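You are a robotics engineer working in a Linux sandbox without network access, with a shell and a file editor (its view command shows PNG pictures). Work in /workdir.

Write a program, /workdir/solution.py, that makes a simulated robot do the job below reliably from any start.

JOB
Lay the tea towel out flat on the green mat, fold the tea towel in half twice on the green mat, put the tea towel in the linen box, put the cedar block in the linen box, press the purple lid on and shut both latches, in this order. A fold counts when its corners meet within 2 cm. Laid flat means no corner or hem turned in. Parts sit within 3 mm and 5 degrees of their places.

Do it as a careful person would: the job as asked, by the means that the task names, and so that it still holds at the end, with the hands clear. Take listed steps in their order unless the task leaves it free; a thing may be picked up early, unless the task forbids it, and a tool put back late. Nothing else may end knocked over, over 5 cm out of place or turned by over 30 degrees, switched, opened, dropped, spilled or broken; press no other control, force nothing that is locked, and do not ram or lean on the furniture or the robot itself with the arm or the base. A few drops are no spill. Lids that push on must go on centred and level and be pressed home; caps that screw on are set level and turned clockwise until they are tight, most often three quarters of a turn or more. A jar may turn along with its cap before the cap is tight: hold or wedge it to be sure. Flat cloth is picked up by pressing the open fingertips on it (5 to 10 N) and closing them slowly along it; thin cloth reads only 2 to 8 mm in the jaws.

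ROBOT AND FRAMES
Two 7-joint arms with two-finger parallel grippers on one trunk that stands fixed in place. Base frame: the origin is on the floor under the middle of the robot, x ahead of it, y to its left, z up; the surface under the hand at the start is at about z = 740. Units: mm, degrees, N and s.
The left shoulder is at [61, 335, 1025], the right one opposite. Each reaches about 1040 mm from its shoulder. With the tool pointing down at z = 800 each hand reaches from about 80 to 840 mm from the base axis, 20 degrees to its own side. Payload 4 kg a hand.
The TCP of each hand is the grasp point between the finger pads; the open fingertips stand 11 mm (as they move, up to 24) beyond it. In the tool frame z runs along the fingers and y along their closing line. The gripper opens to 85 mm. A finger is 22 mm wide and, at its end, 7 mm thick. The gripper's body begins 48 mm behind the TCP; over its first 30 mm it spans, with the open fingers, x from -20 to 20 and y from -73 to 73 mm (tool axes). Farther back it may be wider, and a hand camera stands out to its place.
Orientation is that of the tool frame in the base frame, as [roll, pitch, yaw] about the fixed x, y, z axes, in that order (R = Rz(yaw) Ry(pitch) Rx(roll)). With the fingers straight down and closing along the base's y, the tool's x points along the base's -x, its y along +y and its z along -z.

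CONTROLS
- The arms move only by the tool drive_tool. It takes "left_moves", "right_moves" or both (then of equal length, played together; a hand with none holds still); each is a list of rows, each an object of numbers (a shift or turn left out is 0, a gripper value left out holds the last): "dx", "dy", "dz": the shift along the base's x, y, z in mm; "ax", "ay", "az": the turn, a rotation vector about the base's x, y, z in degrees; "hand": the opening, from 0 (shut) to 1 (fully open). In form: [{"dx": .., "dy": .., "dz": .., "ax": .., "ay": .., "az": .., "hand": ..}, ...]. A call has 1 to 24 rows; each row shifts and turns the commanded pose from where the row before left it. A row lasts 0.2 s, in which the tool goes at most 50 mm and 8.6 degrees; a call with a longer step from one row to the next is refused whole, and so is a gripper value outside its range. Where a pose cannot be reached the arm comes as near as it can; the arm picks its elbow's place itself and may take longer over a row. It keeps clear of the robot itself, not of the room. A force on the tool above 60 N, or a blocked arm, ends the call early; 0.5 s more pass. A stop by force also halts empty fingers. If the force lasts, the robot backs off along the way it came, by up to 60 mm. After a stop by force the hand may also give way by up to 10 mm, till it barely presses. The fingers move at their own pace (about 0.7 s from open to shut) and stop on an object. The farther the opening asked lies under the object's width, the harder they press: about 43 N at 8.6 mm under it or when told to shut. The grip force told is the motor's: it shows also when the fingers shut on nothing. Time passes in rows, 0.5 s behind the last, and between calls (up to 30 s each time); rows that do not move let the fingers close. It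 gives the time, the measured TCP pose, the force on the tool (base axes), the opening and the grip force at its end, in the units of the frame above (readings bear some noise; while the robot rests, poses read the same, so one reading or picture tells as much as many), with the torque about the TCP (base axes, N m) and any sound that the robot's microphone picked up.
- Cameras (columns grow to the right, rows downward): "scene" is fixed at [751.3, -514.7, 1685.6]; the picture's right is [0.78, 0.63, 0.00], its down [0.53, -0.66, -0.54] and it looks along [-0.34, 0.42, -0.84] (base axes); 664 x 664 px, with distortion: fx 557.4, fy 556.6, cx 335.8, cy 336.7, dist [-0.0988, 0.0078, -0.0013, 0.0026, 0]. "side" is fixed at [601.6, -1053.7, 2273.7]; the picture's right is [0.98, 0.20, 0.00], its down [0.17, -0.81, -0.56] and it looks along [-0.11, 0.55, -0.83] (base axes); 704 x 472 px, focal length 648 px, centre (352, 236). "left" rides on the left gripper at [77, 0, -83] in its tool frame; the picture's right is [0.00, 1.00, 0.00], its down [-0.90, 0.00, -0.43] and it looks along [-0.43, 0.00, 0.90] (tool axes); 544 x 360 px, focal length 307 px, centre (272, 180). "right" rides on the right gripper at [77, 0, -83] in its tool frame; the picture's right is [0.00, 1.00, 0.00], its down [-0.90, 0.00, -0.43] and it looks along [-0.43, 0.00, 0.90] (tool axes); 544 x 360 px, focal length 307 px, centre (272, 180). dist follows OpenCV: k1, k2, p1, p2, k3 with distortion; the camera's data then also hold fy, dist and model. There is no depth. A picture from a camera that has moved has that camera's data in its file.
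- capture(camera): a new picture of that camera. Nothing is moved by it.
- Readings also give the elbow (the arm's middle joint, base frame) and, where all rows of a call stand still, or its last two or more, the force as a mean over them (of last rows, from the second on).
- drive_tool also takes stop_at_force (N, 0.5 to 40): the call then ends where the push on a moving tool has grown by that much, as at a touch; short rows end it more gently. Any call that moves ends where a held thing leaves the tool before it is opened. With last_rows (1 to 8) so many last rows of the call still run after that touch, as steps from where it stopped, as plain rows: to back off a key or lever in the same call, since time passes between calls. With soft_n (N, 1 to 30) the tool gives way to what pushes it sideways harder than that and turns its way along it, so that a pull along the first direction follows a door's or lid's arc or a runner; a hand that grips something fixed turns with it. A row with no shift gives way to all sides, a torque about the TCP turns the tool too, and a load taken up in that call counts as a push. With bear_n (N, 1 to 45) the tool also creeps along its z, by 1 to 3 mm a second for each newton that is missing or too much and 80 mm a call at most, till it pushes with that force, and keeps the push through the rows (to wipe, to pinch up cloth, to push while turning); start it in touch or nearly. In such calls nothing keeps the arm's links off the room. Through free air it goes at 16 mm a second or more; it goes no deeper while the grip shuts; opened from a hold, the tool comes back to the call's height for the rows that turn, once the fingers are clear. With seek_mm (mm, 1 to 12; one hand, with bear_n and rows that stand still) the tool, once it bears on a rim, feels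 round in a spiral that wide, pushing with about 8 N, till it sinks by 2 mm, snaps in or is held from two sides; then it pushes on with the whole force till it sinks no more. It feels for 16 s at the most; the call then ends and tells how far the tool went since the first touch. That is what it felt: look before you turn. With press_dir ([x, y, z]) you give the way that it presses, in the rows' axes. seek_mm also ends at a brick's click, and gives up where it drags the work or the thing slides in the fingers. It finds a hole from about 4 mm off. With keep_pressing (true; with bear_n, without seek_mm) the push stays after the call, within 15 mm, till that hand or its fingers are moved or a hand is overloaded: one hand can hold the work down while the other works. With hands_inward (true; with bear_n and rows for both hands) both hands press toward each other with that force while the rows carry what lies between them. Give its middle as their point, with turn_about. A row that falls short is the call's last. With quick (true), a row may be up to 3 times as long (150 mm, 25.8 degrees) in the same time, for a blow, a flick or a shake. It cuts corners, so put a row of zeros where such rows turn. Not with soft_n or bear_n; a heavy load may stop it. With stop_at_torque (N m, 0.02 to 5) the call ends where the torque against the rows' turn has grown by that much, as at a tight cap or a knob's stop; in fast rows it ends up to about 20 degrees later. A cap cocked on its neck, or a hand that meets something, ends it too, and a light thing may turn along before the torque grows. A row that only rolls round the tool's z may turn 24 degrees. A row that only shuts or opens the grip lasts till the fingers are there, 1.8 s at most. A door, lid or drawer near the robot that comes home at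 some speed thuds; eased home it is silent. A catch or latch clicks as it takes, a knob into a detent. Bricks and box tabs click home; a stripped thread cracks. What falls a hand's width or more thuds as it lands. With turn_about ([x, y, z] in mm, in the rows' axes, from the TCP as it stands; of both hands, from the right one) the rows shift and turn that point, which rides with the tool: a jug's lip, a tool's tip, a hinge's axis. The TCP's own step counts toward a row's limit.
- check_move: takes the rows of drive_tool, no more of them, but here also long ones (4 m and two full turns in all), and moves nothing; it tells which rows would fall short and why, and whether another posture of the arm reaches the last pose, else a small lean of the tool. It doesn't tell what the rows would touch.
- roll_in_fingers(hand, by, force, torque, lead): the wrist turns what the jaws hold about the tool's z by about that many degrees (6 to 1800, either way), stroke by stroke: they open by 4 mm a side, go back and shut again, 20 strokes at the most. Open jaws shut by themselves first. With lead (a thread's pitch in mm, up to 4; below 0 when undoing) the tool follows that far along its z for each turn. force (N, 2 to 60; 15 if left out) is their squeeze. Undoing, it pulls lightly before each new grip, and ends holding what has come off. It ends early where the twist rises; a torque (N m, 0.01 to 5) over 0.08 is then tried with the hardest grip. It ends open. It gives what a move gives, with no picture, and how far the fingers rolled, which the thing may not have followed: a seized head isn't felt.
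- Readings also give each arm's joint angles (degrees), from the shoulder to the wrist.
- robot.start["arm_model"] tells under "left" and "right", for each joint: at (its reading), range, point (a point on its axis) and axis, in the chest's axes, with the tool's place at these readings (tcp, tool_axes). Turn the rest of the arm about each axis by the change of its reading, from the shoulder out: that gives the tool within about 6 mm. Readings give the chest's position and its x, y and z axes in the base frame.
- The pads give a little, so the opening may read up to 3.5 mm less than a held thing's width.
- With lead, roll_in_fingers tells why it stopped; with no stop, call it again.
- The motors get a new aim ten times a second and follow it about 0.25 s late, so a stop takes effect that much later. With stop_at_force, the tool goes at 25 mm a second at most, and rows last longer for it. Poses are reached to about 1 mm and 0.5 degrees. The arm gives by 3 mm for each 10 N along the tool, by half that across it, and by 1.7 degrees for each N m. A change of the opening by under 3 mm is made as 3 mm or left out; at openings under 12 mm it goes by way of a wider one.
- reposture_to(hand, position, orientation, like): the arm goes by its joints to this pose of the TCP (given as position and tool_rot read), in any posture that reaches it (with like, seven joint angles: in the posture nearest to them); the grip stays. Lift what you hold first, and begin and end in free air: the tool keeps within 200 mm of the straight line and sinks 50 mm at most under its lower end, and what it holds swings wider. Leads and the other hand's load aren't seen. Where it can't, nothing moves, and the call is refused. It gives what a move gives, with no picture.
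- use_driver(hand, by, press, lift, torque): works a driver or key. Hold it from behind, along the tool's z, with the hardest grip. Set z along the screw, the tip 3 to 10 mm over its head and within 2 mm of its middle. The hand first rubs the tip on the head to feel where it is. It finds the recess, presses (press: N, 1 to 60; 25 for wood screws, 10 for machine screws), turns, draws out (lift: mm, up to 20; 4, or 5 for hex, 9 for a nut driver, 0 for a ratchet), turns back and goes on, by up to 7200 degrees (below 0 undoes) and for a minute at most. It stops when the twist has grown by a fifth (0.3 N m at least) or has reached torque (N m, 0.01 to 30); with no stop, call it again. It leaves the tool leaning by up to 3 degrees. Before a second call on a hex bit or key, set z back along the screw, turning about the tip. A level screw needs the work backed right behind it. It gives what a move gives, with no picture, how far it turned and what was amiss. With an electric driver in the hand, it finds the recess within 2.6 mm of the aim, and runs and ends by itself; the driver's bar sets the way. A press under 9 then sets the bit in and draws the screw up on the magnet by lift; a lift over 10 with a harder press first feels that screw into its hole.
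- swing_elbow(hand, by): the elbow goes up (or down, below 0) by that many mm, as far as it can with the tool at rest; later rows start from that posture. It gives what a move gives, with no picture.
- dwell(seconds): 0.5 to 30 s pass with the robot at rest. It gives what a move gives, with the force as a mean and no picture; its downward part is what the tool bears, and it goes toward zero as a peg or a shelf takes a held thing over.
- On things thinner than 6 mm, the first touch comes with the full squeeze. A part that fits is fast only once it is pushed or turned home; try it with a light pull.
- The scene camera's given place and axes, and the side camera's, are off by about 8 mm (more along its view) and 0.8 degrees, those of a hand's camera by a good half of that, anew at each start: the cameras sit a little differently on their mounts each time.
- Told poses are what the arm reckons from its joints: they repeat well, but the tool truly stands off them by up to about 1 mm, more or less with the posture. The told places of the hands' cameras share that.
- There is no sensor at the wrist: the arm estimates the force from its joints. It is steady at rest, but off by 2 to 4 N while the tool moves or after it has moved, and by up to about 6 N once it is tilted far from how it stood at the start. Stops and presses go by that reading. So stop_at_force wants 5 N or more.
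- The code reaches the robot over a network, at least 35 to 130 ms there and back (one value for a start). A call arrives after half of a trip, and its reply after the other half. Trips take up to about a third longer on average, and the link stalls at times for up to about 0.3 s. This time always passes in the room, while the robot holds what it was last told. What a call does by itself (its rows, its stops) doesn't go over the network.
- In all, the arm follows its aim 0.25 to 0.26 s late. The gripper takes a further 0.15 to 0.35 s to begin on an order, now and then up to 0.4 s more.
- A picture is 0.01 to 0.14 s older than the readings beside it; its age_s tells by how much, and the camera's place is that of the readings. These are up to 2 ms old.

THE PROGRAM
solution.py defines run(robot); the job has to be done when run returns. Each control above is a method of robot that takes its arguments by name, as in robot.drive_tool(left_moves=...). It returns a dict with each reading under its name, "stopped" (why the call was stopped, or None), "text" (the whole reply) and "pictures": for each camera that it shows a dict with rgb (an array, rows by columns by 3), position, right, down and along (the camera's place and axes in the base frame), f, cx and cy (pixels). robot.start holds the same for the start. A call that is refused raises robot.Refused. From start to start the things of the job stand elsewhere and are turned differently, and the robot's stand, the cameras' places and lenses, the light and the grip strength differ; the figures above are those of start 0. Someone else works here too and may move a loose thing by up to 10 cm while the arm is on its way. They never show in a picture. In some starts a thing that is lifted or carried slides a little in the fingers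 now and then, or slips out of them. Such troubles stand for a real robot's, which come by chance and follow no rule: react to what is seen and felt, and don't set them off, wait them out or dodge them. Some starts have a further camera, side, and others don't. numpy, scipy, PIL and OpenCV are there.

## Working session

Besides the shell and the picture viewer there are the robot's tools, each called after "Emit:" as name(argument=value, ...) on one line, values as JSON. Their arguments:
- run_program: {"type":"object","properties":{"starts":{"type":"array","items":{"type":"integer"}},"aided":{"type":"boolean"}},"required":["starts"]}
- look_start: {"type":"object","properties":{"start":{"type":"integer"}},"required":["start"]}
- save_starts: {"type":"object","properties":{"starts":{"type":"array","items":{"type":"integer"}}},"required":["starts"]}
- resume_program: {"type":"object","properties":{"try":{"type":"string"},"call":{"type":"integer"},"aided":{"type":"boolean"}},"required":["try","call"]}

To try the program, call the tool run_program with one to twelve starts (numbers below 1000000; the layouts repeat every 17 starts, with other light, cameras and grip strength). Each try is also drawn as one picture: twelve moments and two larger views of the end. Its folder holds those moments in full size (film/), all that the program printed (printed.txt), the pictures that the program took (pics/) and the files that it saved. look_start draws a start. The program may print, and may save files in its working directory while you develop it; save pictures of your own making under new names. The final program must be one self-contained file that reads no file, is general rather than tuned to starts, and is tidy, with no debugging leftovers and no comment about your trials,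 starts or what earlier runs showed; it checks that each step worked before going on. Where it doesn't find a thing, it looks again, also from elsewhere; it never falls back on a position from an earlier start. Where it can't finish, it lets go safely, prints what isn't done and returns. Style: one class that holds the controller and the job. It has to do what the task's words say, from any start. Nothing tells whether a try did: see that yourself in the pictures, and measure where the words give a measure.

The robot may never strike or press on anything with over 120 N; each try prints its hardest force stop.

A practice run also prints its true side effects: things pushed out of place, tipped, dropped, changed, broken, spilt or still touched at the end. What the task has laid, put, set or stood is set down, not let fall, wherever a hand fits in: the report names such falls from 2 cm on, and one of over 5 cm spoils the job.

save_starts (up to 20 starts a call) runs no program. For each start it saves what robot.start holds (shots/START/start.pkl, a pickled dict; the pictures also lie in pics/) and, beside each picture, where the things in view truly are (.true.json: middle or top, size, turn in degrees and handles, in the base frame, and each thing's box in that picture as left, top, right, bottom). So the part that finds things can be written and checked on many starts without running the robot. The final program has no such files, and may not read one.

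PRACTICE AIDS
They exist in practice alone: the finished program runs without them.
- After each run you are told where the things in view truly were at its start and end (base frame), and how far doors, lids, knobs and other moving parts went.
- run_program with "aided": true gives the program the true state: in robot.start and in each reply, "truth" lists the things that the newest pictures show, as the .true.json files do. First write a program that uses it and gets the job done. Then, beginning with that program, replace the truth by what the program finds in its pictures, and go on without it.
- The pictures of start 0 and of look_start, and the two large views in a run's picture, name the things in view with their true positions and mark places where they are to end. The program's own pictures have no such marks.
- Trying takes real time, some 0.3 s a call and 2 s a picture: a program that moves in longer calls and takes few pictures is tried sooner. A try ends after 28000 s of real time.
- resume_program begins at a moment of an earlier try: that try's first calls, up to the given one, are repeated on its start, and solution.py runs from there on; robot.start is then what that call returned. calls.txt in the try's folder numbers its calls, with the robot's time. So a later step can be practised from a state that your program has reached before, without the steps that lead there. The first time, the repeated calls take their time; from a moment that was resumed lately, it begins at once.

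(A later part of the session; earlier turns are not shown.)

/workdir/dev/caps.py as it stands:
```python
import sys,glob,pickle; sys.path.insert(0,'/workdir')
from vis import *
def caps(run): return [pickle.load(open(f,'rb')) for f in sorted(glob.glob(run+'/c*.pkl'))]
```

```bash
cd /workdir && cat src/60_things.py src/70_pack.py src/75_lid.py
```

```text
    # ---------------------------------------------------------------- seeing the box, the lid and the block

    def patches(self, picture, kind, z, near=None, half=230):
        """The patches of a colour on a level plane, round a place or all over the table, largest first.
        Each has its points, its area, its rectangle, and the tones that lie round it."""
        pitch = 2.0 if near is None else 0.5 if half < 120 else 1.0
        xy = self.grid((580, 0), (440, 720), pitch) if near is None else self.grid(near[:2], (half, half), pitch)
        tone, seen = self.sample(picture, xy, z)
        found = []
        for blob in self.blobs(self.shows(kind, tone) & seen, 3 if near is None else 5):
            gap = cv2.distanceTransform((~blob).astype(np.uint8), cv2.DIST_L2, 3) * pitch
            middle, angle, size = self.rectangle(xy[blob])
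            found.append(dict(points=xy[blob], area=blob.sum() * pitch ** 2, middle=middle, angle=angle, size=size,
                              around=tone[(gap > 5) & (gap < 18) & seen], whole=seen[gap < 3].all()))
        return [patch for patch in found if len(patch['around'])]

    def see_block(self, picture, near=None, half=230, z=TABLE_Z):
        """The block's x, y and heading, or None."""
        for patch in self.patches(picture, 'cedar', z + BLOCK_SIZE[2] * 0.6, near, half):
            warm = np.mean(patch['around'][:, 0] > 0.3)
            if patch['whole'] and 36 < patch['size'][0] < 76 and 800 < patch['area'] < 3300 and warm < 0.06:
                return np.r_[patch['middle'], patch['angle']]
        return None

    def see_lid(self, picture, near=None, half=260):
        """The lid's x, y and heading, roughly and from its outline, or None."""
        for patch in self.patches(picture, 'lid', TABLE_Z + 30, near, half):
            if np.all(np.abs(patch['size'] / LID_SIZE - 1.1) < 0.35) and patch['area'] > 35000:
                return np.r_[patch['middle'], patch['angle']]
        return None

    def lid_outline(self, picture, near):
        """The rays to the edge of the lid-coloured patch that lies at a place."""
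        tone = cv2.GaussianBlur(picture['tone'], (0, 0), 1) - self.white[picture['camera']]
        mask = self.shows('lid', tone)
        middle = self.project(picture, np.r_[near[:2], TABLE_Z + 40])[0]
        blobs = [blob for blob in self.blobs(mask & (picture['free'] > 0)) if blob.sum() > 8000]
        if not blobs:
            return np.zeros((0, 3))
        blob = min(blobs, key=lambda blob: norm(np.argwhere(blob).mean(0)[::-1] - middle))
        edge = max(cv2.findContours(blob.astype(np.uint8), cv2.RETR_EXTERNAL, cv2.CHAIN_APPROX_NONE)[0], key=len)[::3, 0]
        clear = cv2.erode(picture['free'] * ~self.shows('purple', tone), np.ones((9, 9), np.uint8), borderValue=0)
        return self.rays(picture, edge[clear[edge[:, 1], edge[:, 0]] > 0])

    def fit_lid(self, pictures, near):
        """The lid's pose, at the middle of its handle's top, fitted to its outline in pictures from two places."""
        views = [(self.camera_frame(picture)[0], self.lid_outline(picture, near)) for picture in pictures]

        def misses(lid):
            axes, off = tool_axes(lid[3], lid[4:]), []
            for place, rays in views:
                start, ways = (place - lid[:3]) @ axes, rays @ axes
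                over = np.array([np.abs(start[:2] + ways[:, :2] * (depth - start[2]) / ways[:, 2:])
                                 for depth in (4, HANDLE_HEIGHT)]) - np.array(LID_SIZE) / 2 + LID_ROUNDING
                outside = np.linalg.norm(np.maximum(over, 0), axis=2) + np.minimum(over.max(2), 0) - LID_ROUNDING
                off.append(outside.min(0))
            return np.concatenate(off)

        if min(len(rays) for _, rays in views) < 60:
            return None
        lid = np.r_[near[:2], TABLE_Z + 40, near[2], 0, 0]
        for scale in (10, 3, 1):
            lid = least_squares(misses, lid, loss='cauchy', f_scale=scale, x_scale='jac').x
        return lid if np.median(np.abs(misses(lid))) < 3 and norm(lid[4:]) < 40 else None

    def see_handle(self, picture, lid):
        """The lid's pose set right, in its own plane, by where its darker handle shows; None if that doesn't."""
        xy, normal = self.grid(lid[:2], (90, 90), 0.5), tool_axes(lid[3], lid[4:])[:, 2]
        z = lid[2] - (xy - lid[:2]) @ normal[:2] / normal[2]
        tone, seen = self.sample(picture, xy, z)
        mask = self.shows('lid', tone) & seen
        if mask.sum() < 20000:
            return None
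        green = cv2.GaussianBlur(tone[..., 1], (0, 0), 1)
        pale, deep = np.percentile(green[mask], [65, 6])
        for blob in self.blobs(mask & (green < pale + 0.45 * min(deep - pale, -0.15)), 7)[:1]:
            middle, _, size = self.rectangle(xy[blob])
            if np.all(np.abs(size - HANDLE_SIZE) < (16, 9)):
                turn = wrap(heading(np.linalg.eigh(np.cov(xy[blob].T))[1][:, 1]) - lid[3], 180)
                return lid + np.r_[middle - lid[:2], (lid[:2] - middle) @ normal[:2] / normal[2], turn, 0, 0]
        return None

    def see_box(self, picture, near=None, half=230):
        """The box's x, y and heading, from its two open latches, or None."""
        latches = [patch for patch in self.patches(picture, 'purple', LATCH_Z, near, half)
                   if 65 < patch['size'][0] < 118 and patch['size'][1] < 55]
        for one, two in itertools.combinations(latches, 2):
            line = one['middle'] - two['middle']
            across = all(abs(wrap(latch['angle'] - heading(line), 180)) > 65 for latch in (one, two))
            if not across or abs(norm(line) - 2 * LATCH_REACH + 28) > 30:
                continue
            ends = []
            for latch, way in ((one, unit(line)), (two, -unit(line))):
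                out, aside = (latch['points'] @ turn2(heading(way))).T
                edge = np.percentile(out, 98)
                ends.append(turn2(heading(way)) @ [edge, np.percentile(aside[out > edge - 14], [3, 97]).mean()])
            return np.r_[np.mean(ends, 0), wrap(heading(ends[0] - ends[1]), 180)]
        return None

    def look_at(self, hand, place, height, yaw=None):
        """Takes a picture of a place from above, or from as near to that as the hand reaches."""
        yaw = self.bearing(hand, place) + 180 if yaw is None else yaw
        for lower, tilt in ((0, 0), (0, -10), (40, -15), (80, -25), (0, 15), (0, 30), (0, 0)):
            pose = self.view_pose(hand, np.r_[place[:2], TABLE_Z], height - lower, yaw, tilt)
            if self.reaches(hand, pose[:3], pose[4:]):
                break
        self.go({hand: pose}, opening={hand: 0})
        return self.shoot(hand)

    def guesses(self, name, see):
        """Where to look for a thing: where it was last seen, where the fixed cameras show it, and then everywhere."""
        if name in self.places:
            yield self.places[name]
        yield from [place for place in map(see, self.first_pictures) if place is not None][:1]
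        self.go({})
        for camera in set(self.robot.start['pictures']) - set(SIDE):
            place = see(self.shoot(camera))
            if place is not None:
                yield place
        for y, x in itertools.product((350, 0, -350), (420, 700)):
            place = see(self.look_at(self.nearer_hand((x, y)), (x, y), 450))
            if place is not None:
                yield place

    def find(self, name, see, height, yaw=None):
        """Finds a thing and measures its place with a hand's camera."""
        for guess in self.guesses(name, see):
            hand = self.nearer_hand(guess)
            picture = self.look_at(hand, guess, height, yaw and yaw * SIDE[hand])
            place = see(picture, guess)
            if place is None and (guess := see(picture)) is not None:
                place = see(self.look_at(hand, guess, height, yaw and yaw * SIDE[hand]), guess)
            if place is not None:
                self.places[name] = place
                return place
        raise Unfinished(f'the {name} was not found')
    # ---------------------------------------------------------------- the block

    def find_box(self):
        return self.find('box', self.see_box, 370, 90)

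    def plan_block(self, block, box):
        """The hand, its poses for taking the block and for setting it down, and the width that it grips.
        Both poses lean alike, across the closing line, so the block comes down as flat as it lay."""
        for slope, hand in itertools.product(range(0, 42, 3), SIDE):
            for turn, width in ((0, BLOCK_SIZE[1]), (180, BLOCK_SIZE[1]), (90, BLOCK_SIZE[0]), (270, BLOCK_SIZE[0])):
                height = 3 + 11 * math.sin(math.radians(slope))
                poses = [self.at_tip(hand, np.r_[xy, z + height], way + 180, toward(way) * slope, width) for xy, z, way in
                         ((block[:2], TABLE_Z, block[2] + turn), (box[:2], TABLE_Z + 4, self.bearing(hand, box)))]
                if abs(self.winding(hand, block, poses[0][3])) < 100 and all(
                        self.reaches(hand, pose[:3] + [0, 0, dz], pose[4:]) for pose in poses for dz in (0, 110)):
                    return hand, *poses, width
        raise Unfinished('the block is out of reach')

    def take_block(self, box):
        """Picks the block up; returns the plan for it, or None if it is not in the hand."""
        block = self.find('block', self.see_block, 330)
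        for _ in range(3):
            hand, take, put, width = self.plan_block(block, box)
            self.go({hand: shifted(take, dz=110)}, opening={hand: width + 32})
            self.travel({hand: self.backed(take, 45)})
            seen = self.see_block(self.shoot(hand), block, 70)
            if seen is None:
                return None
            moved, block = norm(seen[:2] - block[:2]) + abs(wrap(seen[2] - block[2], 180)) / 2, seen
            if moved < 8:
                break
        self.move({hand: take}, step=20)
        self.grip([hand], 0)
        self.lift([hand], 25, step=20)
        self.trace('block', [hand])
        if abs(self.opening(hand) - width + 2) < 6:
            return hand, put, width
        self.let_go(hand, width + 32)
        return None

    @staticmethod
    def backed(pose, distance):
        """The pose drawn back along the fingers."""
        return shifted(pose, *(-distance * tool_axes(pose[3], pose[4:])[:, 2]))

    def let_go(self, hand, width):
        """Sets down what the hand holds, opens the hand and lifts it clear."""
        if self.opening(hand) > 1:
            self.lift([hand], TABLE_Z + 20 - self.pose(hand)[2], step=5, stop_at_force=6)
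        self.grip([hand], width)
        self.travel({hand: self.level(hand)})

    def block_in_box(self, box):
        picture = self.look_at(self.nearer_hand(box), box, 370, SIDE[self.nearer_hand(box)] * 90)
        return any(patch['area'] > 700 and np.all(np.abs((patch['middle'] - box[:2]) @ turn2(box[2])) < (115, 85))
                   for patch in self.patches(picture, 'cedar', TABLE_Z + 30, box))

    def pack_block(self):
        for _ in range(5):
            box = self.find_box()
            plan = self.take_block(box)
            if plan is None:
                continue
            hand, put, width = plan
            if self.go({hand: shifted(put, dz=110)}, loaded=True) and self.opening(hand) > width / 2:
                self.move({hand: shifted(put, dz=45)}, step=25)
                self.let_go(hand, width + 14)
            if self.block_in_box(box):
                return
        raise Unfinished('the cedar block is not in the box')

    # ---------------------------------------------------------------- the lid

    def find_lid(self):
        for _ in range(3):
            near = self.find('lid', self.see_lid, 450, 90)
            hand = self.nearer_hand(near)
            lid = self.fit_lid([self.look_at(hand, near[:2] + [x, 0], 450, SIDE[hand] * 90) for x in (-60, 70)], near)
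            self.say('lid', lid)
            if lid is not None:
                lid[4:] *= norm(lid[4:]) > 3
                return lid
        raise Unfinished('it does not show how the lid lies')

    def lid_grip(self, hand, lid):
        """The pose of a hand that holds the lid by its handle."""
        yaw = lid[3] + 180 * (abs(self.winding(hand, lid, lid[3])) > 90)
        return self.backed(self.aim(hand, lid[:3], yaw, lid[4:]), finger_length(HANDLE_SIZE[1]) - 3.5)

    def can_hold_lid(self, hand, lid):
        pose = self.lid_grip(hand, lid)
        return all(self.reaches(hand, self.backed(pose, distance)[:3], pose[4:]) for distance in (0, 100))

    def take_lid(self, hand, lid):
        """Grips the lid's handle after a last look from close by; tells whether it is between the fingers."""
        for _ in range(3):
            self.go({hand: self.backed(self.lid_grip(hand, lid), 100)}, opening={hand: 36})
            seen = self.see_handle(self.shoot(hand), lid)
            self.say('handle', seen, lid)
            if seen is None:
                return False
            moved, lid = norm(seen[:2] - lid[:2]), seen
            if moved < 4:
                break
        pose = self.lid_grip(hand, lid)
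        self.move({hand: self.backed(pose, 14)}, step=25)
        self.move({hand: self.backed(pose, -25)}, step=3, stop_at_force=5)
        self.grip([hand], 0)
        self.trace('gripped', [hand])
        return self.holds_lid(hand)

    def holds_lid(self, hand):
        return abs(self.opening(hand) - HANDLE_SIZE[1]) < 5

    def lid_slide(self, hand):
        """How far the held lid sits off the fingers' middle, along the tool's x axis."""
        pose, plane = self.pose(hand), self.grid((60, 0), (32, 30), 0.5)
        points = pose[:3] + np.insert(plane, 2, 20, axis=2) @ tool_axes(pose[3], pose[4:]).T
        green = cv2.GaussianBlur(self.sample(self.shoot(hand), points[..., :2], points[..., 2])[0][..., 1], (0, 0), 1)
        for blob in self.blobs(green < np.percentile(green, [8, 75]).mean(), 9)[:1]:
            return np.percentile(plane[blob][:, 0], 99) - HANDLE_SIZE[0] / 2
        return 0.0

    def carry_lid(self, hand, goal):
        """Sets the gripped lid down at the goal, a level pose of the lid, allowing for any slide in the fingers.
        Where it stays up on a rim, it is tried a little to each side."""
        start, pose = self.pose(hand), self.lid_grip(hand, goal)
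        height = max(start[2] + 18 + 100 * math.sin(math.radians(norm(start[4:]))), pose[2] + 26)
        self.lift([hand], 12, step=6)
        self.move({hand: [np.r_[start[:2], height, start[3:]], np.r_[pose[:2], height, pose[3:]], shifted(pose, dz=22)]}, step=25)
        for offset in ((0, 0), (-3, 0), (3, 0), (0, -3), (0, 3), (-5.5, 0), (5.5, 0)):
            if not self.holds_lid(hand):
                break
            there = shifted(pose, *(toward(pose[3]) * self.lid_slide(hand) + turn2(goal[3]) @ offset))
            self.move({hand: shifted(there, dz=20)})
            self.move({hand: shifted(there, dz=-8)}, step=2, stop_at_force=8)
            self.say('lid down', offset, self.pose(hand)[2] - pose[2])
            if self.pose(hand)[2] < pose[2] + 4.5 or goal[2] < RIM_Z - 10 or offset == (5.5, 0):
                break
            self.move({hand: shifted(there, dz=20)}, step=8)
        self.grip([hand], 42)
        self.lift([hand], 60)

    def measure_box(self):
        """The box's place as the mean of two opposite views, whose errors cancel."""
        for _ in range(3):
            box = self.find_box()
            hand = self.nearer_hand(box)
            views = [self.see_box(self.look_at(hand, box, 310, SIDE[hand] * yaw), box) for yaw in (90, 270)]
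            if all(view is not None for view in views) and norm(views[0][:2] - views[1][:2]) < 6:
                return views[0] + np.r_[views[1][:2] - views[0][:2], wrap(views[1][2] - views[0][2], 180)] / 2
        return box

    def press_lid(self, hand, lid):
        """Presses on the middle of the lid; tells whether that then lies as low as it does when it is home."""
        pose = self.at_tip(hand, lid[:3], self.lid_grip(hand, lid)[3], (0, 0), 0)
        self.go({hand: shifted(pose, dz=60)}, opening={hand: 0})
        self.move({hand: shifted(pose, dz=10)})
        self.drive({hand: [{}] * 12}, bear_n=32, press_dir=[0, 0, -1])
        self.trace('press', [hand])
        height = self.pose(hand)[2] - finger_length(0)
        self.lift([hand], 80)
        return height < LID_HOME_Z + 5.5

    def put_lid_on(self):
        """Brings the lid on to the box and presses it home. A lid that lies where the hand at the box cannot take it
        level goes on to the mat first."""
        box = self.places['box']
        hand = self.nearer_hand(box)
        for _ in range(16):
            lid = self.find_lid()
            level = norm(lid[4:]) < 3
            on_box = level and lid[2] > RIM_Z - 10 and norm(lid[:2] - box[:2]) < 12
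            if on_box and self.press_lid(hand, lid):
                return lid
            if on_box or level and lid[2] < TABLE_Z + 30 and self.can_hold_lid(hand, lid):
                box = self.measure_box()
                carrier, goal = hand, np.r_[box[:2], LID_HOME_Z, box[2], 0, 0]
            else:
                carrier = hand if self.can_hold_lid(hand, lid) else other(hand)
                goal = np.r_[self.on_mat(-10, 10, HANDLE_HEIGHT), self.mat[2], 0, 0]
            if self.take_lid(carrier, lid):
                self.carry_lid(carrier, goal)
                self.places['lid'] = goal[[0, 1, 3]]
            else:
                self.grip([carrier], 42)
        raise Unfinished('the lid is not on the box')

    # ---------------------------------------------------------------- the latches

    def latch_way(self, hand, place, out):
        """Poses along which the side of the shut fingers comes down beside a latch, lifts it by its tip and swings it
        over the lid."""
        arc = [(190, 130), (190, 19), (178, 19), (178, 34), (176, 45), (171, 54), (164, 61), (157, 65), (151, 66)]
        across = toward(wrap(heading(out), 180) - SIDE[hand] * 90)
        for slope in sorted(range(-45, 46, 3), key=lambda slope: abs(slope - 7)):
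            way = [self.at_tip(hand, np.r_[place + out * (reach + 11), TABLE_Z + z], wrap(heading(out), 180) + 180, across * slope, 0)
                   for reach, z in arc]
            if all(self.reaches(hand, pose[:3], pose[4:]) for pose in way):
                return way
        raise Unfinished('a latch is out of reach')

    def see_latch(self, picture, lid, out):
        """How far a latch stands out from the lid's middle, and where along it the fingers have the most room."""
        plane, turn = self.grid((185, 0), (55, 66)), turn2(heading(out))
        tone, _ = self.sample(picture, lid[:2] + plane @ turn.T, LID_HOME_Z + 5)
        reach = max((plane[blob][:, 0].max() for blob in self.blobs(self.shows('purple', tone))[:1]), default=0)
        tone, _ = self.sample(picture, lid[:2] + plane @ turn.T, TABLE_Z + 32)
        clutter = plane[(tone[..., 0] > 0.4) & (plane[..., 0] > 175) & (plane[..., 0] < 222)][:, 1]
        aside = min((0, -18, 18, -33, 33), key=lambda aside: np.sum(np.abs(clutter - aside) < 32) // 40)
        return reach, lid[:2] + turn @ [0, aside]

    def hold_box(self, hand, lid):
        """Leaves a hand pressing on the lid, so that the light box stays in its place; tells whether it does."""
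        tip = np.r_[lid[:2] + turn2(wrap(lid[3], 180)) @ [35, SIDE[hand] * 52], LID_HOME_Z - 3]
        lean = self.least_lean(hand, tip + [0, 0, 90])
        if lean is None:
            raise Unfinished('the box is out of reach')
        pose = self.at_tip(hand, tip, self.bearing(hand, tip) + SIDE[hand] * 315, lean, 0)
        self.go({hand: shifted(pose, dz=60)}, opening=0)
        self.move({hand: shifted(pose, dz=10)})
        self.drive({hand: [{}] * 10}, bear_n=26, press_dir=[0, 0, -1], keep_pressing=True)
        return abs(self.pose(hand)[2] - pose[2]) < 9

    def shut_latch(self, hand, place, out):
        way, inward = self.latch_way(hand, place, out), [*map(float, -out), 0.0]
        self.travel({hand: [self.level(hand), shifted(way[0], dz=50), shifted(way[1], dz=75)]})
        if self.move({hand: way[1]}, step=5, stop_at_force=8):
            self.move({hand: way[2]}, step=3, stop_at_force=6)
            self.drive({hand: [{}] * 4}, bear_n=6, press_dir=inward)
            rise = [self.row(a, a + (b - a) / 4) for a, b in zip(way[2:], way[3:]) for _ in range(4)]
            self.drive({hand: rise}, bear_n=6, press_dir=inward)
            self.trace('risen', [hand])
            self.drive({hand: [{}] * 6}, bear_n=14, press_dir=inward)
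            self.trace('pushed', [hand])
            self.move({hand: shifted(self.pose(hand), *(out * 15), 5)})
        self.travel({hand: self.level(hand)})

    def shut_latches(self, lid):
        hand = self.nearer_hand(lid)
        for _ in range(6):
            picture = self.look_at(hand, lid, 380, SIDE[hand] * 90)
            seen = self.see_handle(picture, np.r_[lid[:2], LID_HOME_Z, lid[3], 0, 0])
            if seen is None:
                lid = self.find_lid()
                continue
            lid = seen
            latches = [(*self.see_latch(picture, lid, out), out) for out in (toward(lid[3]), -toward(lid[3]))]
            self.say('latches', latches[0][0], latches[1][0], latches[0][1] - lid[:2]); self.tl()
            latches = [latch for latch in latches if latch[0] > LATCH_SHUT]
            if not latches:
                return
            if self.hold_box(other(hand), lid):
                for _, place, out in latches:
                    self.shut_latch(hand, place, out)
            self.lift([other(hand)], 60)
        raise Unfinished('the latches are not both shut')
```

```bash
cd /workdir && cat dev/devjob.py dev/e43.py; cat dev/t_mat.py; cat dev/off.py; nproc
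```

```text
import time, pickle
class Dev(Job):
    def __init__(s, robot):
        s.logf = open('log.txt', 'w', buffering=1); s.t0 = time.time(); s.n = 0; s.truth = {}
        for t in robot.start.get('truth') or []: s.truth[t['name'] + ('_top' if 'top' in t else '')] = t
        if 'arm_model' not in robot.start:
            robot.start['arm_model'] = {h: {'point': [0, [61, 335 * k, 0]]} for h, k in SIDE.items()}
        super().__init__(robot)
    def restore(s, st):
        s.white = {k: np.array(v) for k, v in st['white'].items()}; s.mount_error = {k: np.array(v) for k, v in st['mount_error'].items()}
        s.mat = np.array(st['mat']); s.mat_size = np.array(st['mat_size'])
    def resume(s):
        st = STS[min(STS, key=lambda t: abs(t - s.now['time_s']))]; s.restore(st); s.say('resumed', st['name']); return st['name']
    def say(s, *a):
        f = lambda x: np.round(x, 1).tolist() if isinstance(x, (np.ndarray, float)) else x
        print(f"[{s.now['time_s']:.0f}s {time.time()-s.t0:.0f}r]", *map(f, a), file=s.logf)
    def trace(s, tag, hands=('left', 'right')):
        L = s.now
        s.say(tag, *[f"{h[0].upper()} {np.round(s.pose(h)).astype(int).tolist()} z={L[h+'_position'][2]} F={L[h+'_ft_force']} w={L[h+'_gripper_width']} g={L[h+'_gripper_force']:.0f}".replace(', ', ',') for h in hands], (L['stopped'] or '')[8:40])
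    def drive(s, rows, **o):
        ok = super().drive(rows, **o)
        t = s.now['text'].split('time_s')[0].strip()
        if (t or not ok) and 'as much as was asked' not in (s.now['stopped'] or ''): s.say('NOTE', (t or s.now['stopped'])[:260].replace('\n', ' | '))
        for k in s.now:
            if 'sound' in k or 'heard' in k or 'micro' in k: s.say('SOUND', k, s.now[k])
        return ok
    def move(s, ways, *a, **o):
        ok = super().move(ways, *a, **o)
        if not ok and not s.now['stopped']:
            for h, w in ways.items():
                e = s.pose(h) - np.atleast_2d(w)[-1]
                if norm(e[:3]) > 10 or norm(e[3:]) > 5: s.say('SHORT', h, np.atleast_2d(w)[-1], 'err', e, [int(v) for v in s.now[h + '_joint angles']])
        return ok
    def shoot(s, cam, tag=''):
        rep = s.robot.capture(camera=cam); p = rep['pictures'][cam]
        for t in rep.get('truth') or []: s.truth[t['name'] + ('_top' if 'top' in t else '')] = t
        s.n += 1
        tag = tag or sys._getframe(1).f_code.co_name
        t = [t for t in rep.get('truth') or [] if t['name'] == 'tea towel']
        s.say('cap', s.n, cam, tag, *([str(np.array(t[0]['own_corners'], int).tolist()).replace(' ', ''), t[0]['lies_open'], t[0]['top_z']] if t and tag != 'calibrate' else []))
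        q = s.develop(cam, p)
        if cam in SIDE: s.last_picture = q
        pickle.dump(dict(p, truth=rep.get('truth'), tag=tag, cam=cam, last={k: v for k, v in s.now.items() if k not in ('pictures', 'text', 'truth')},
                         white=s.white, mount_error=s.mount_error, mat=s.mat, mat_size=s.mat_size, box=getattr(s, 'box', None)), open(f'c{s.n:03d}.pkl', 'wb'))
        return q
    def tl(s, cam='scene', tag='x'):
        s.shoot(cam, tag); T = s.truth
        if T: s.say(tag, 'lid', T['linen box lid']['centre'], T['linen box lid']['yaw'], T['linen box lid']['tilt'], 'box', T['linen box']['centre'], T['linen box']['yaw'], 'latches', T['linen box right latch']['now'], T['linen box left latch']['now'])
    def peek(s, tag): s.shoot('scene', tag)
import sys
def run(robot):
    s = Dev(robot); s.attempts = 14; s.limit = 330
    try:
        s.find_mat(); s.calibrate(); s.spread_towel()
    except Exception:
        import traceback; s.say(traceback.format_exc()[-600:])
import sys,time,re; sys.path.insert(0,'/workdir/dev')
from off import *
ims=[]; run=sys.argv[1]; n=int(sys.argv[2]); size=int(sys.argv[3]); only=[int(v) for v in sys.argv[4].split(',')] if len(sys.argv)>4 else None
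for r in sorted(glob.glob(f'runs/{run}*'),key=lambda r:int(r.split('start')[1])):
    s=int(r.split('start')[1]); j=job(s); row=[]
    if only and s not in only: continue
    lab={}; last=''
    for l in open(r+'/log.txt'):
        m=re.search(r'\] (TOE \S+|edge|put down|corner|PULL|STEP \S+)',l)
        if m: last+=' '+m.group(1).replace('TOE ','t').replace('put down','X').replace('corner','unf').replace('STEP ','')
        m=re.search(r'cap (\d+) \w+ look_at_mat',l)
        if m: lab[int(m.group(1))]=last; last=''
    for i,c in [(i+1,c) for i,c in enumerate(caps(r)) if c['tag']=='look_at_mat']:
        p=dev(j,c); T=tr(c,'tea towel')
        im=draw(j,p,None,745,None,j.grid(j.mat[:2],(175,240))); im=cv2.resize(im,(size,size*351//481),interpolation=cv2.INTER_AREA)
        im=np.clip(im*(190/np.percentile(im,90)),0,255).astype(np.uint8); cv2.putText(im,f"{s}:{i} {T and T['lies_open']}{lab.get(i)}",(3,12),0,.42,(255,0,0),1); row.append(im)
    ims+=row+[row[0]*0]*(-len(row)%n) if row else []
save('v/a.png',sheet(ims,n))
import sys,glob,pickle,types; sys.path.insert(0,'/workdir'); sys.path.insert(0,'/workdir/dev')
from vis import *
from caps import caps
src=''.join(open(f).read() for f in sorted(glob.glob('/workdir/src/*.py')))
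ns={}; exec(compile(src,'sol','exec'),ns); globals().update({k:v for k,v in ns.items() if not k.startswith('__')})
def job(start=0):
    r=types.SimpleNamespace(start=pickle.load(open(f'/workdir/shots/{start%17}/start.pkl','rb')))
    return Job(r)
def dev(j,c):
    j.now=c['last']
    for k in ('white','mount_error','mat','mat_size'):
        if c.get(k) is not None and len(c[k]): setattr(j,k,dict(c[k]) if isinstance(c[k],dict) else c[k])
    return j.develop(c['cam'],c)
def tr(c,name,top=False):
    for t in c.get('truth') or []:
        if t['name']==name and ('top' in t)==top: return t
def draw(j,p,t,z,truth=None,xy=None,label=''):
    xy=t['xy'] if t else xy
    uv=j.project(p,np.dstack([xy,np.full(xy.shape[:2],z)])).reshape(xy.shape).astype(np.float32)
    im=cv2.remap(p['rgb'],uv,None,cv2.INTER_LINEAR)
    o=xy[0,0]
    P=lambda q:(int(round(q[1]-o[1])),int(round(q[0]-o[0])))
    if t:
        for q,h in zip(t['outline'],t['hidden']): im[P(q)[::-1]]=(255,0,255) if h else (255,140,0)
        for k in t['tips']:
            if k['score']>.15:
                cv2.line(im,P(k['place']),P(k['place']+k['inward']*20),(255,0,0),1)
                cv2.putText(im,f"{k['score']:.1f}",P(k['place']-k['inward']*14+[4,-10]),0,.4,(255,255,0),1)
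        for k in t.get('corners',[]):
            cv2.line(im,P(k['place']),P(k['place']+k['long']*45),(255,0,255),1); cv2.line(im,P(k['place']),P(k['place']+k['short']*22),(0,255,0),1)
            cv2.putText(im,f"{k['score']:.2f}",P(k['place']+(k['long']+k['short'])*14+[4,-10]),0,.4,(255,60,60),1)
    if truth:
        for i,q in enumerate(truth['own_corners']):
            cv2.circle(im,P(q),3,(0,255,255),1); cv2.putText(im,str(i),P(np.add(q[:2],[-3,3])),0,.4,(0,200,255),1)
    cv2.putText(im,label,(3,14),0,.5,(255,255,0),1)
    return im
2
```

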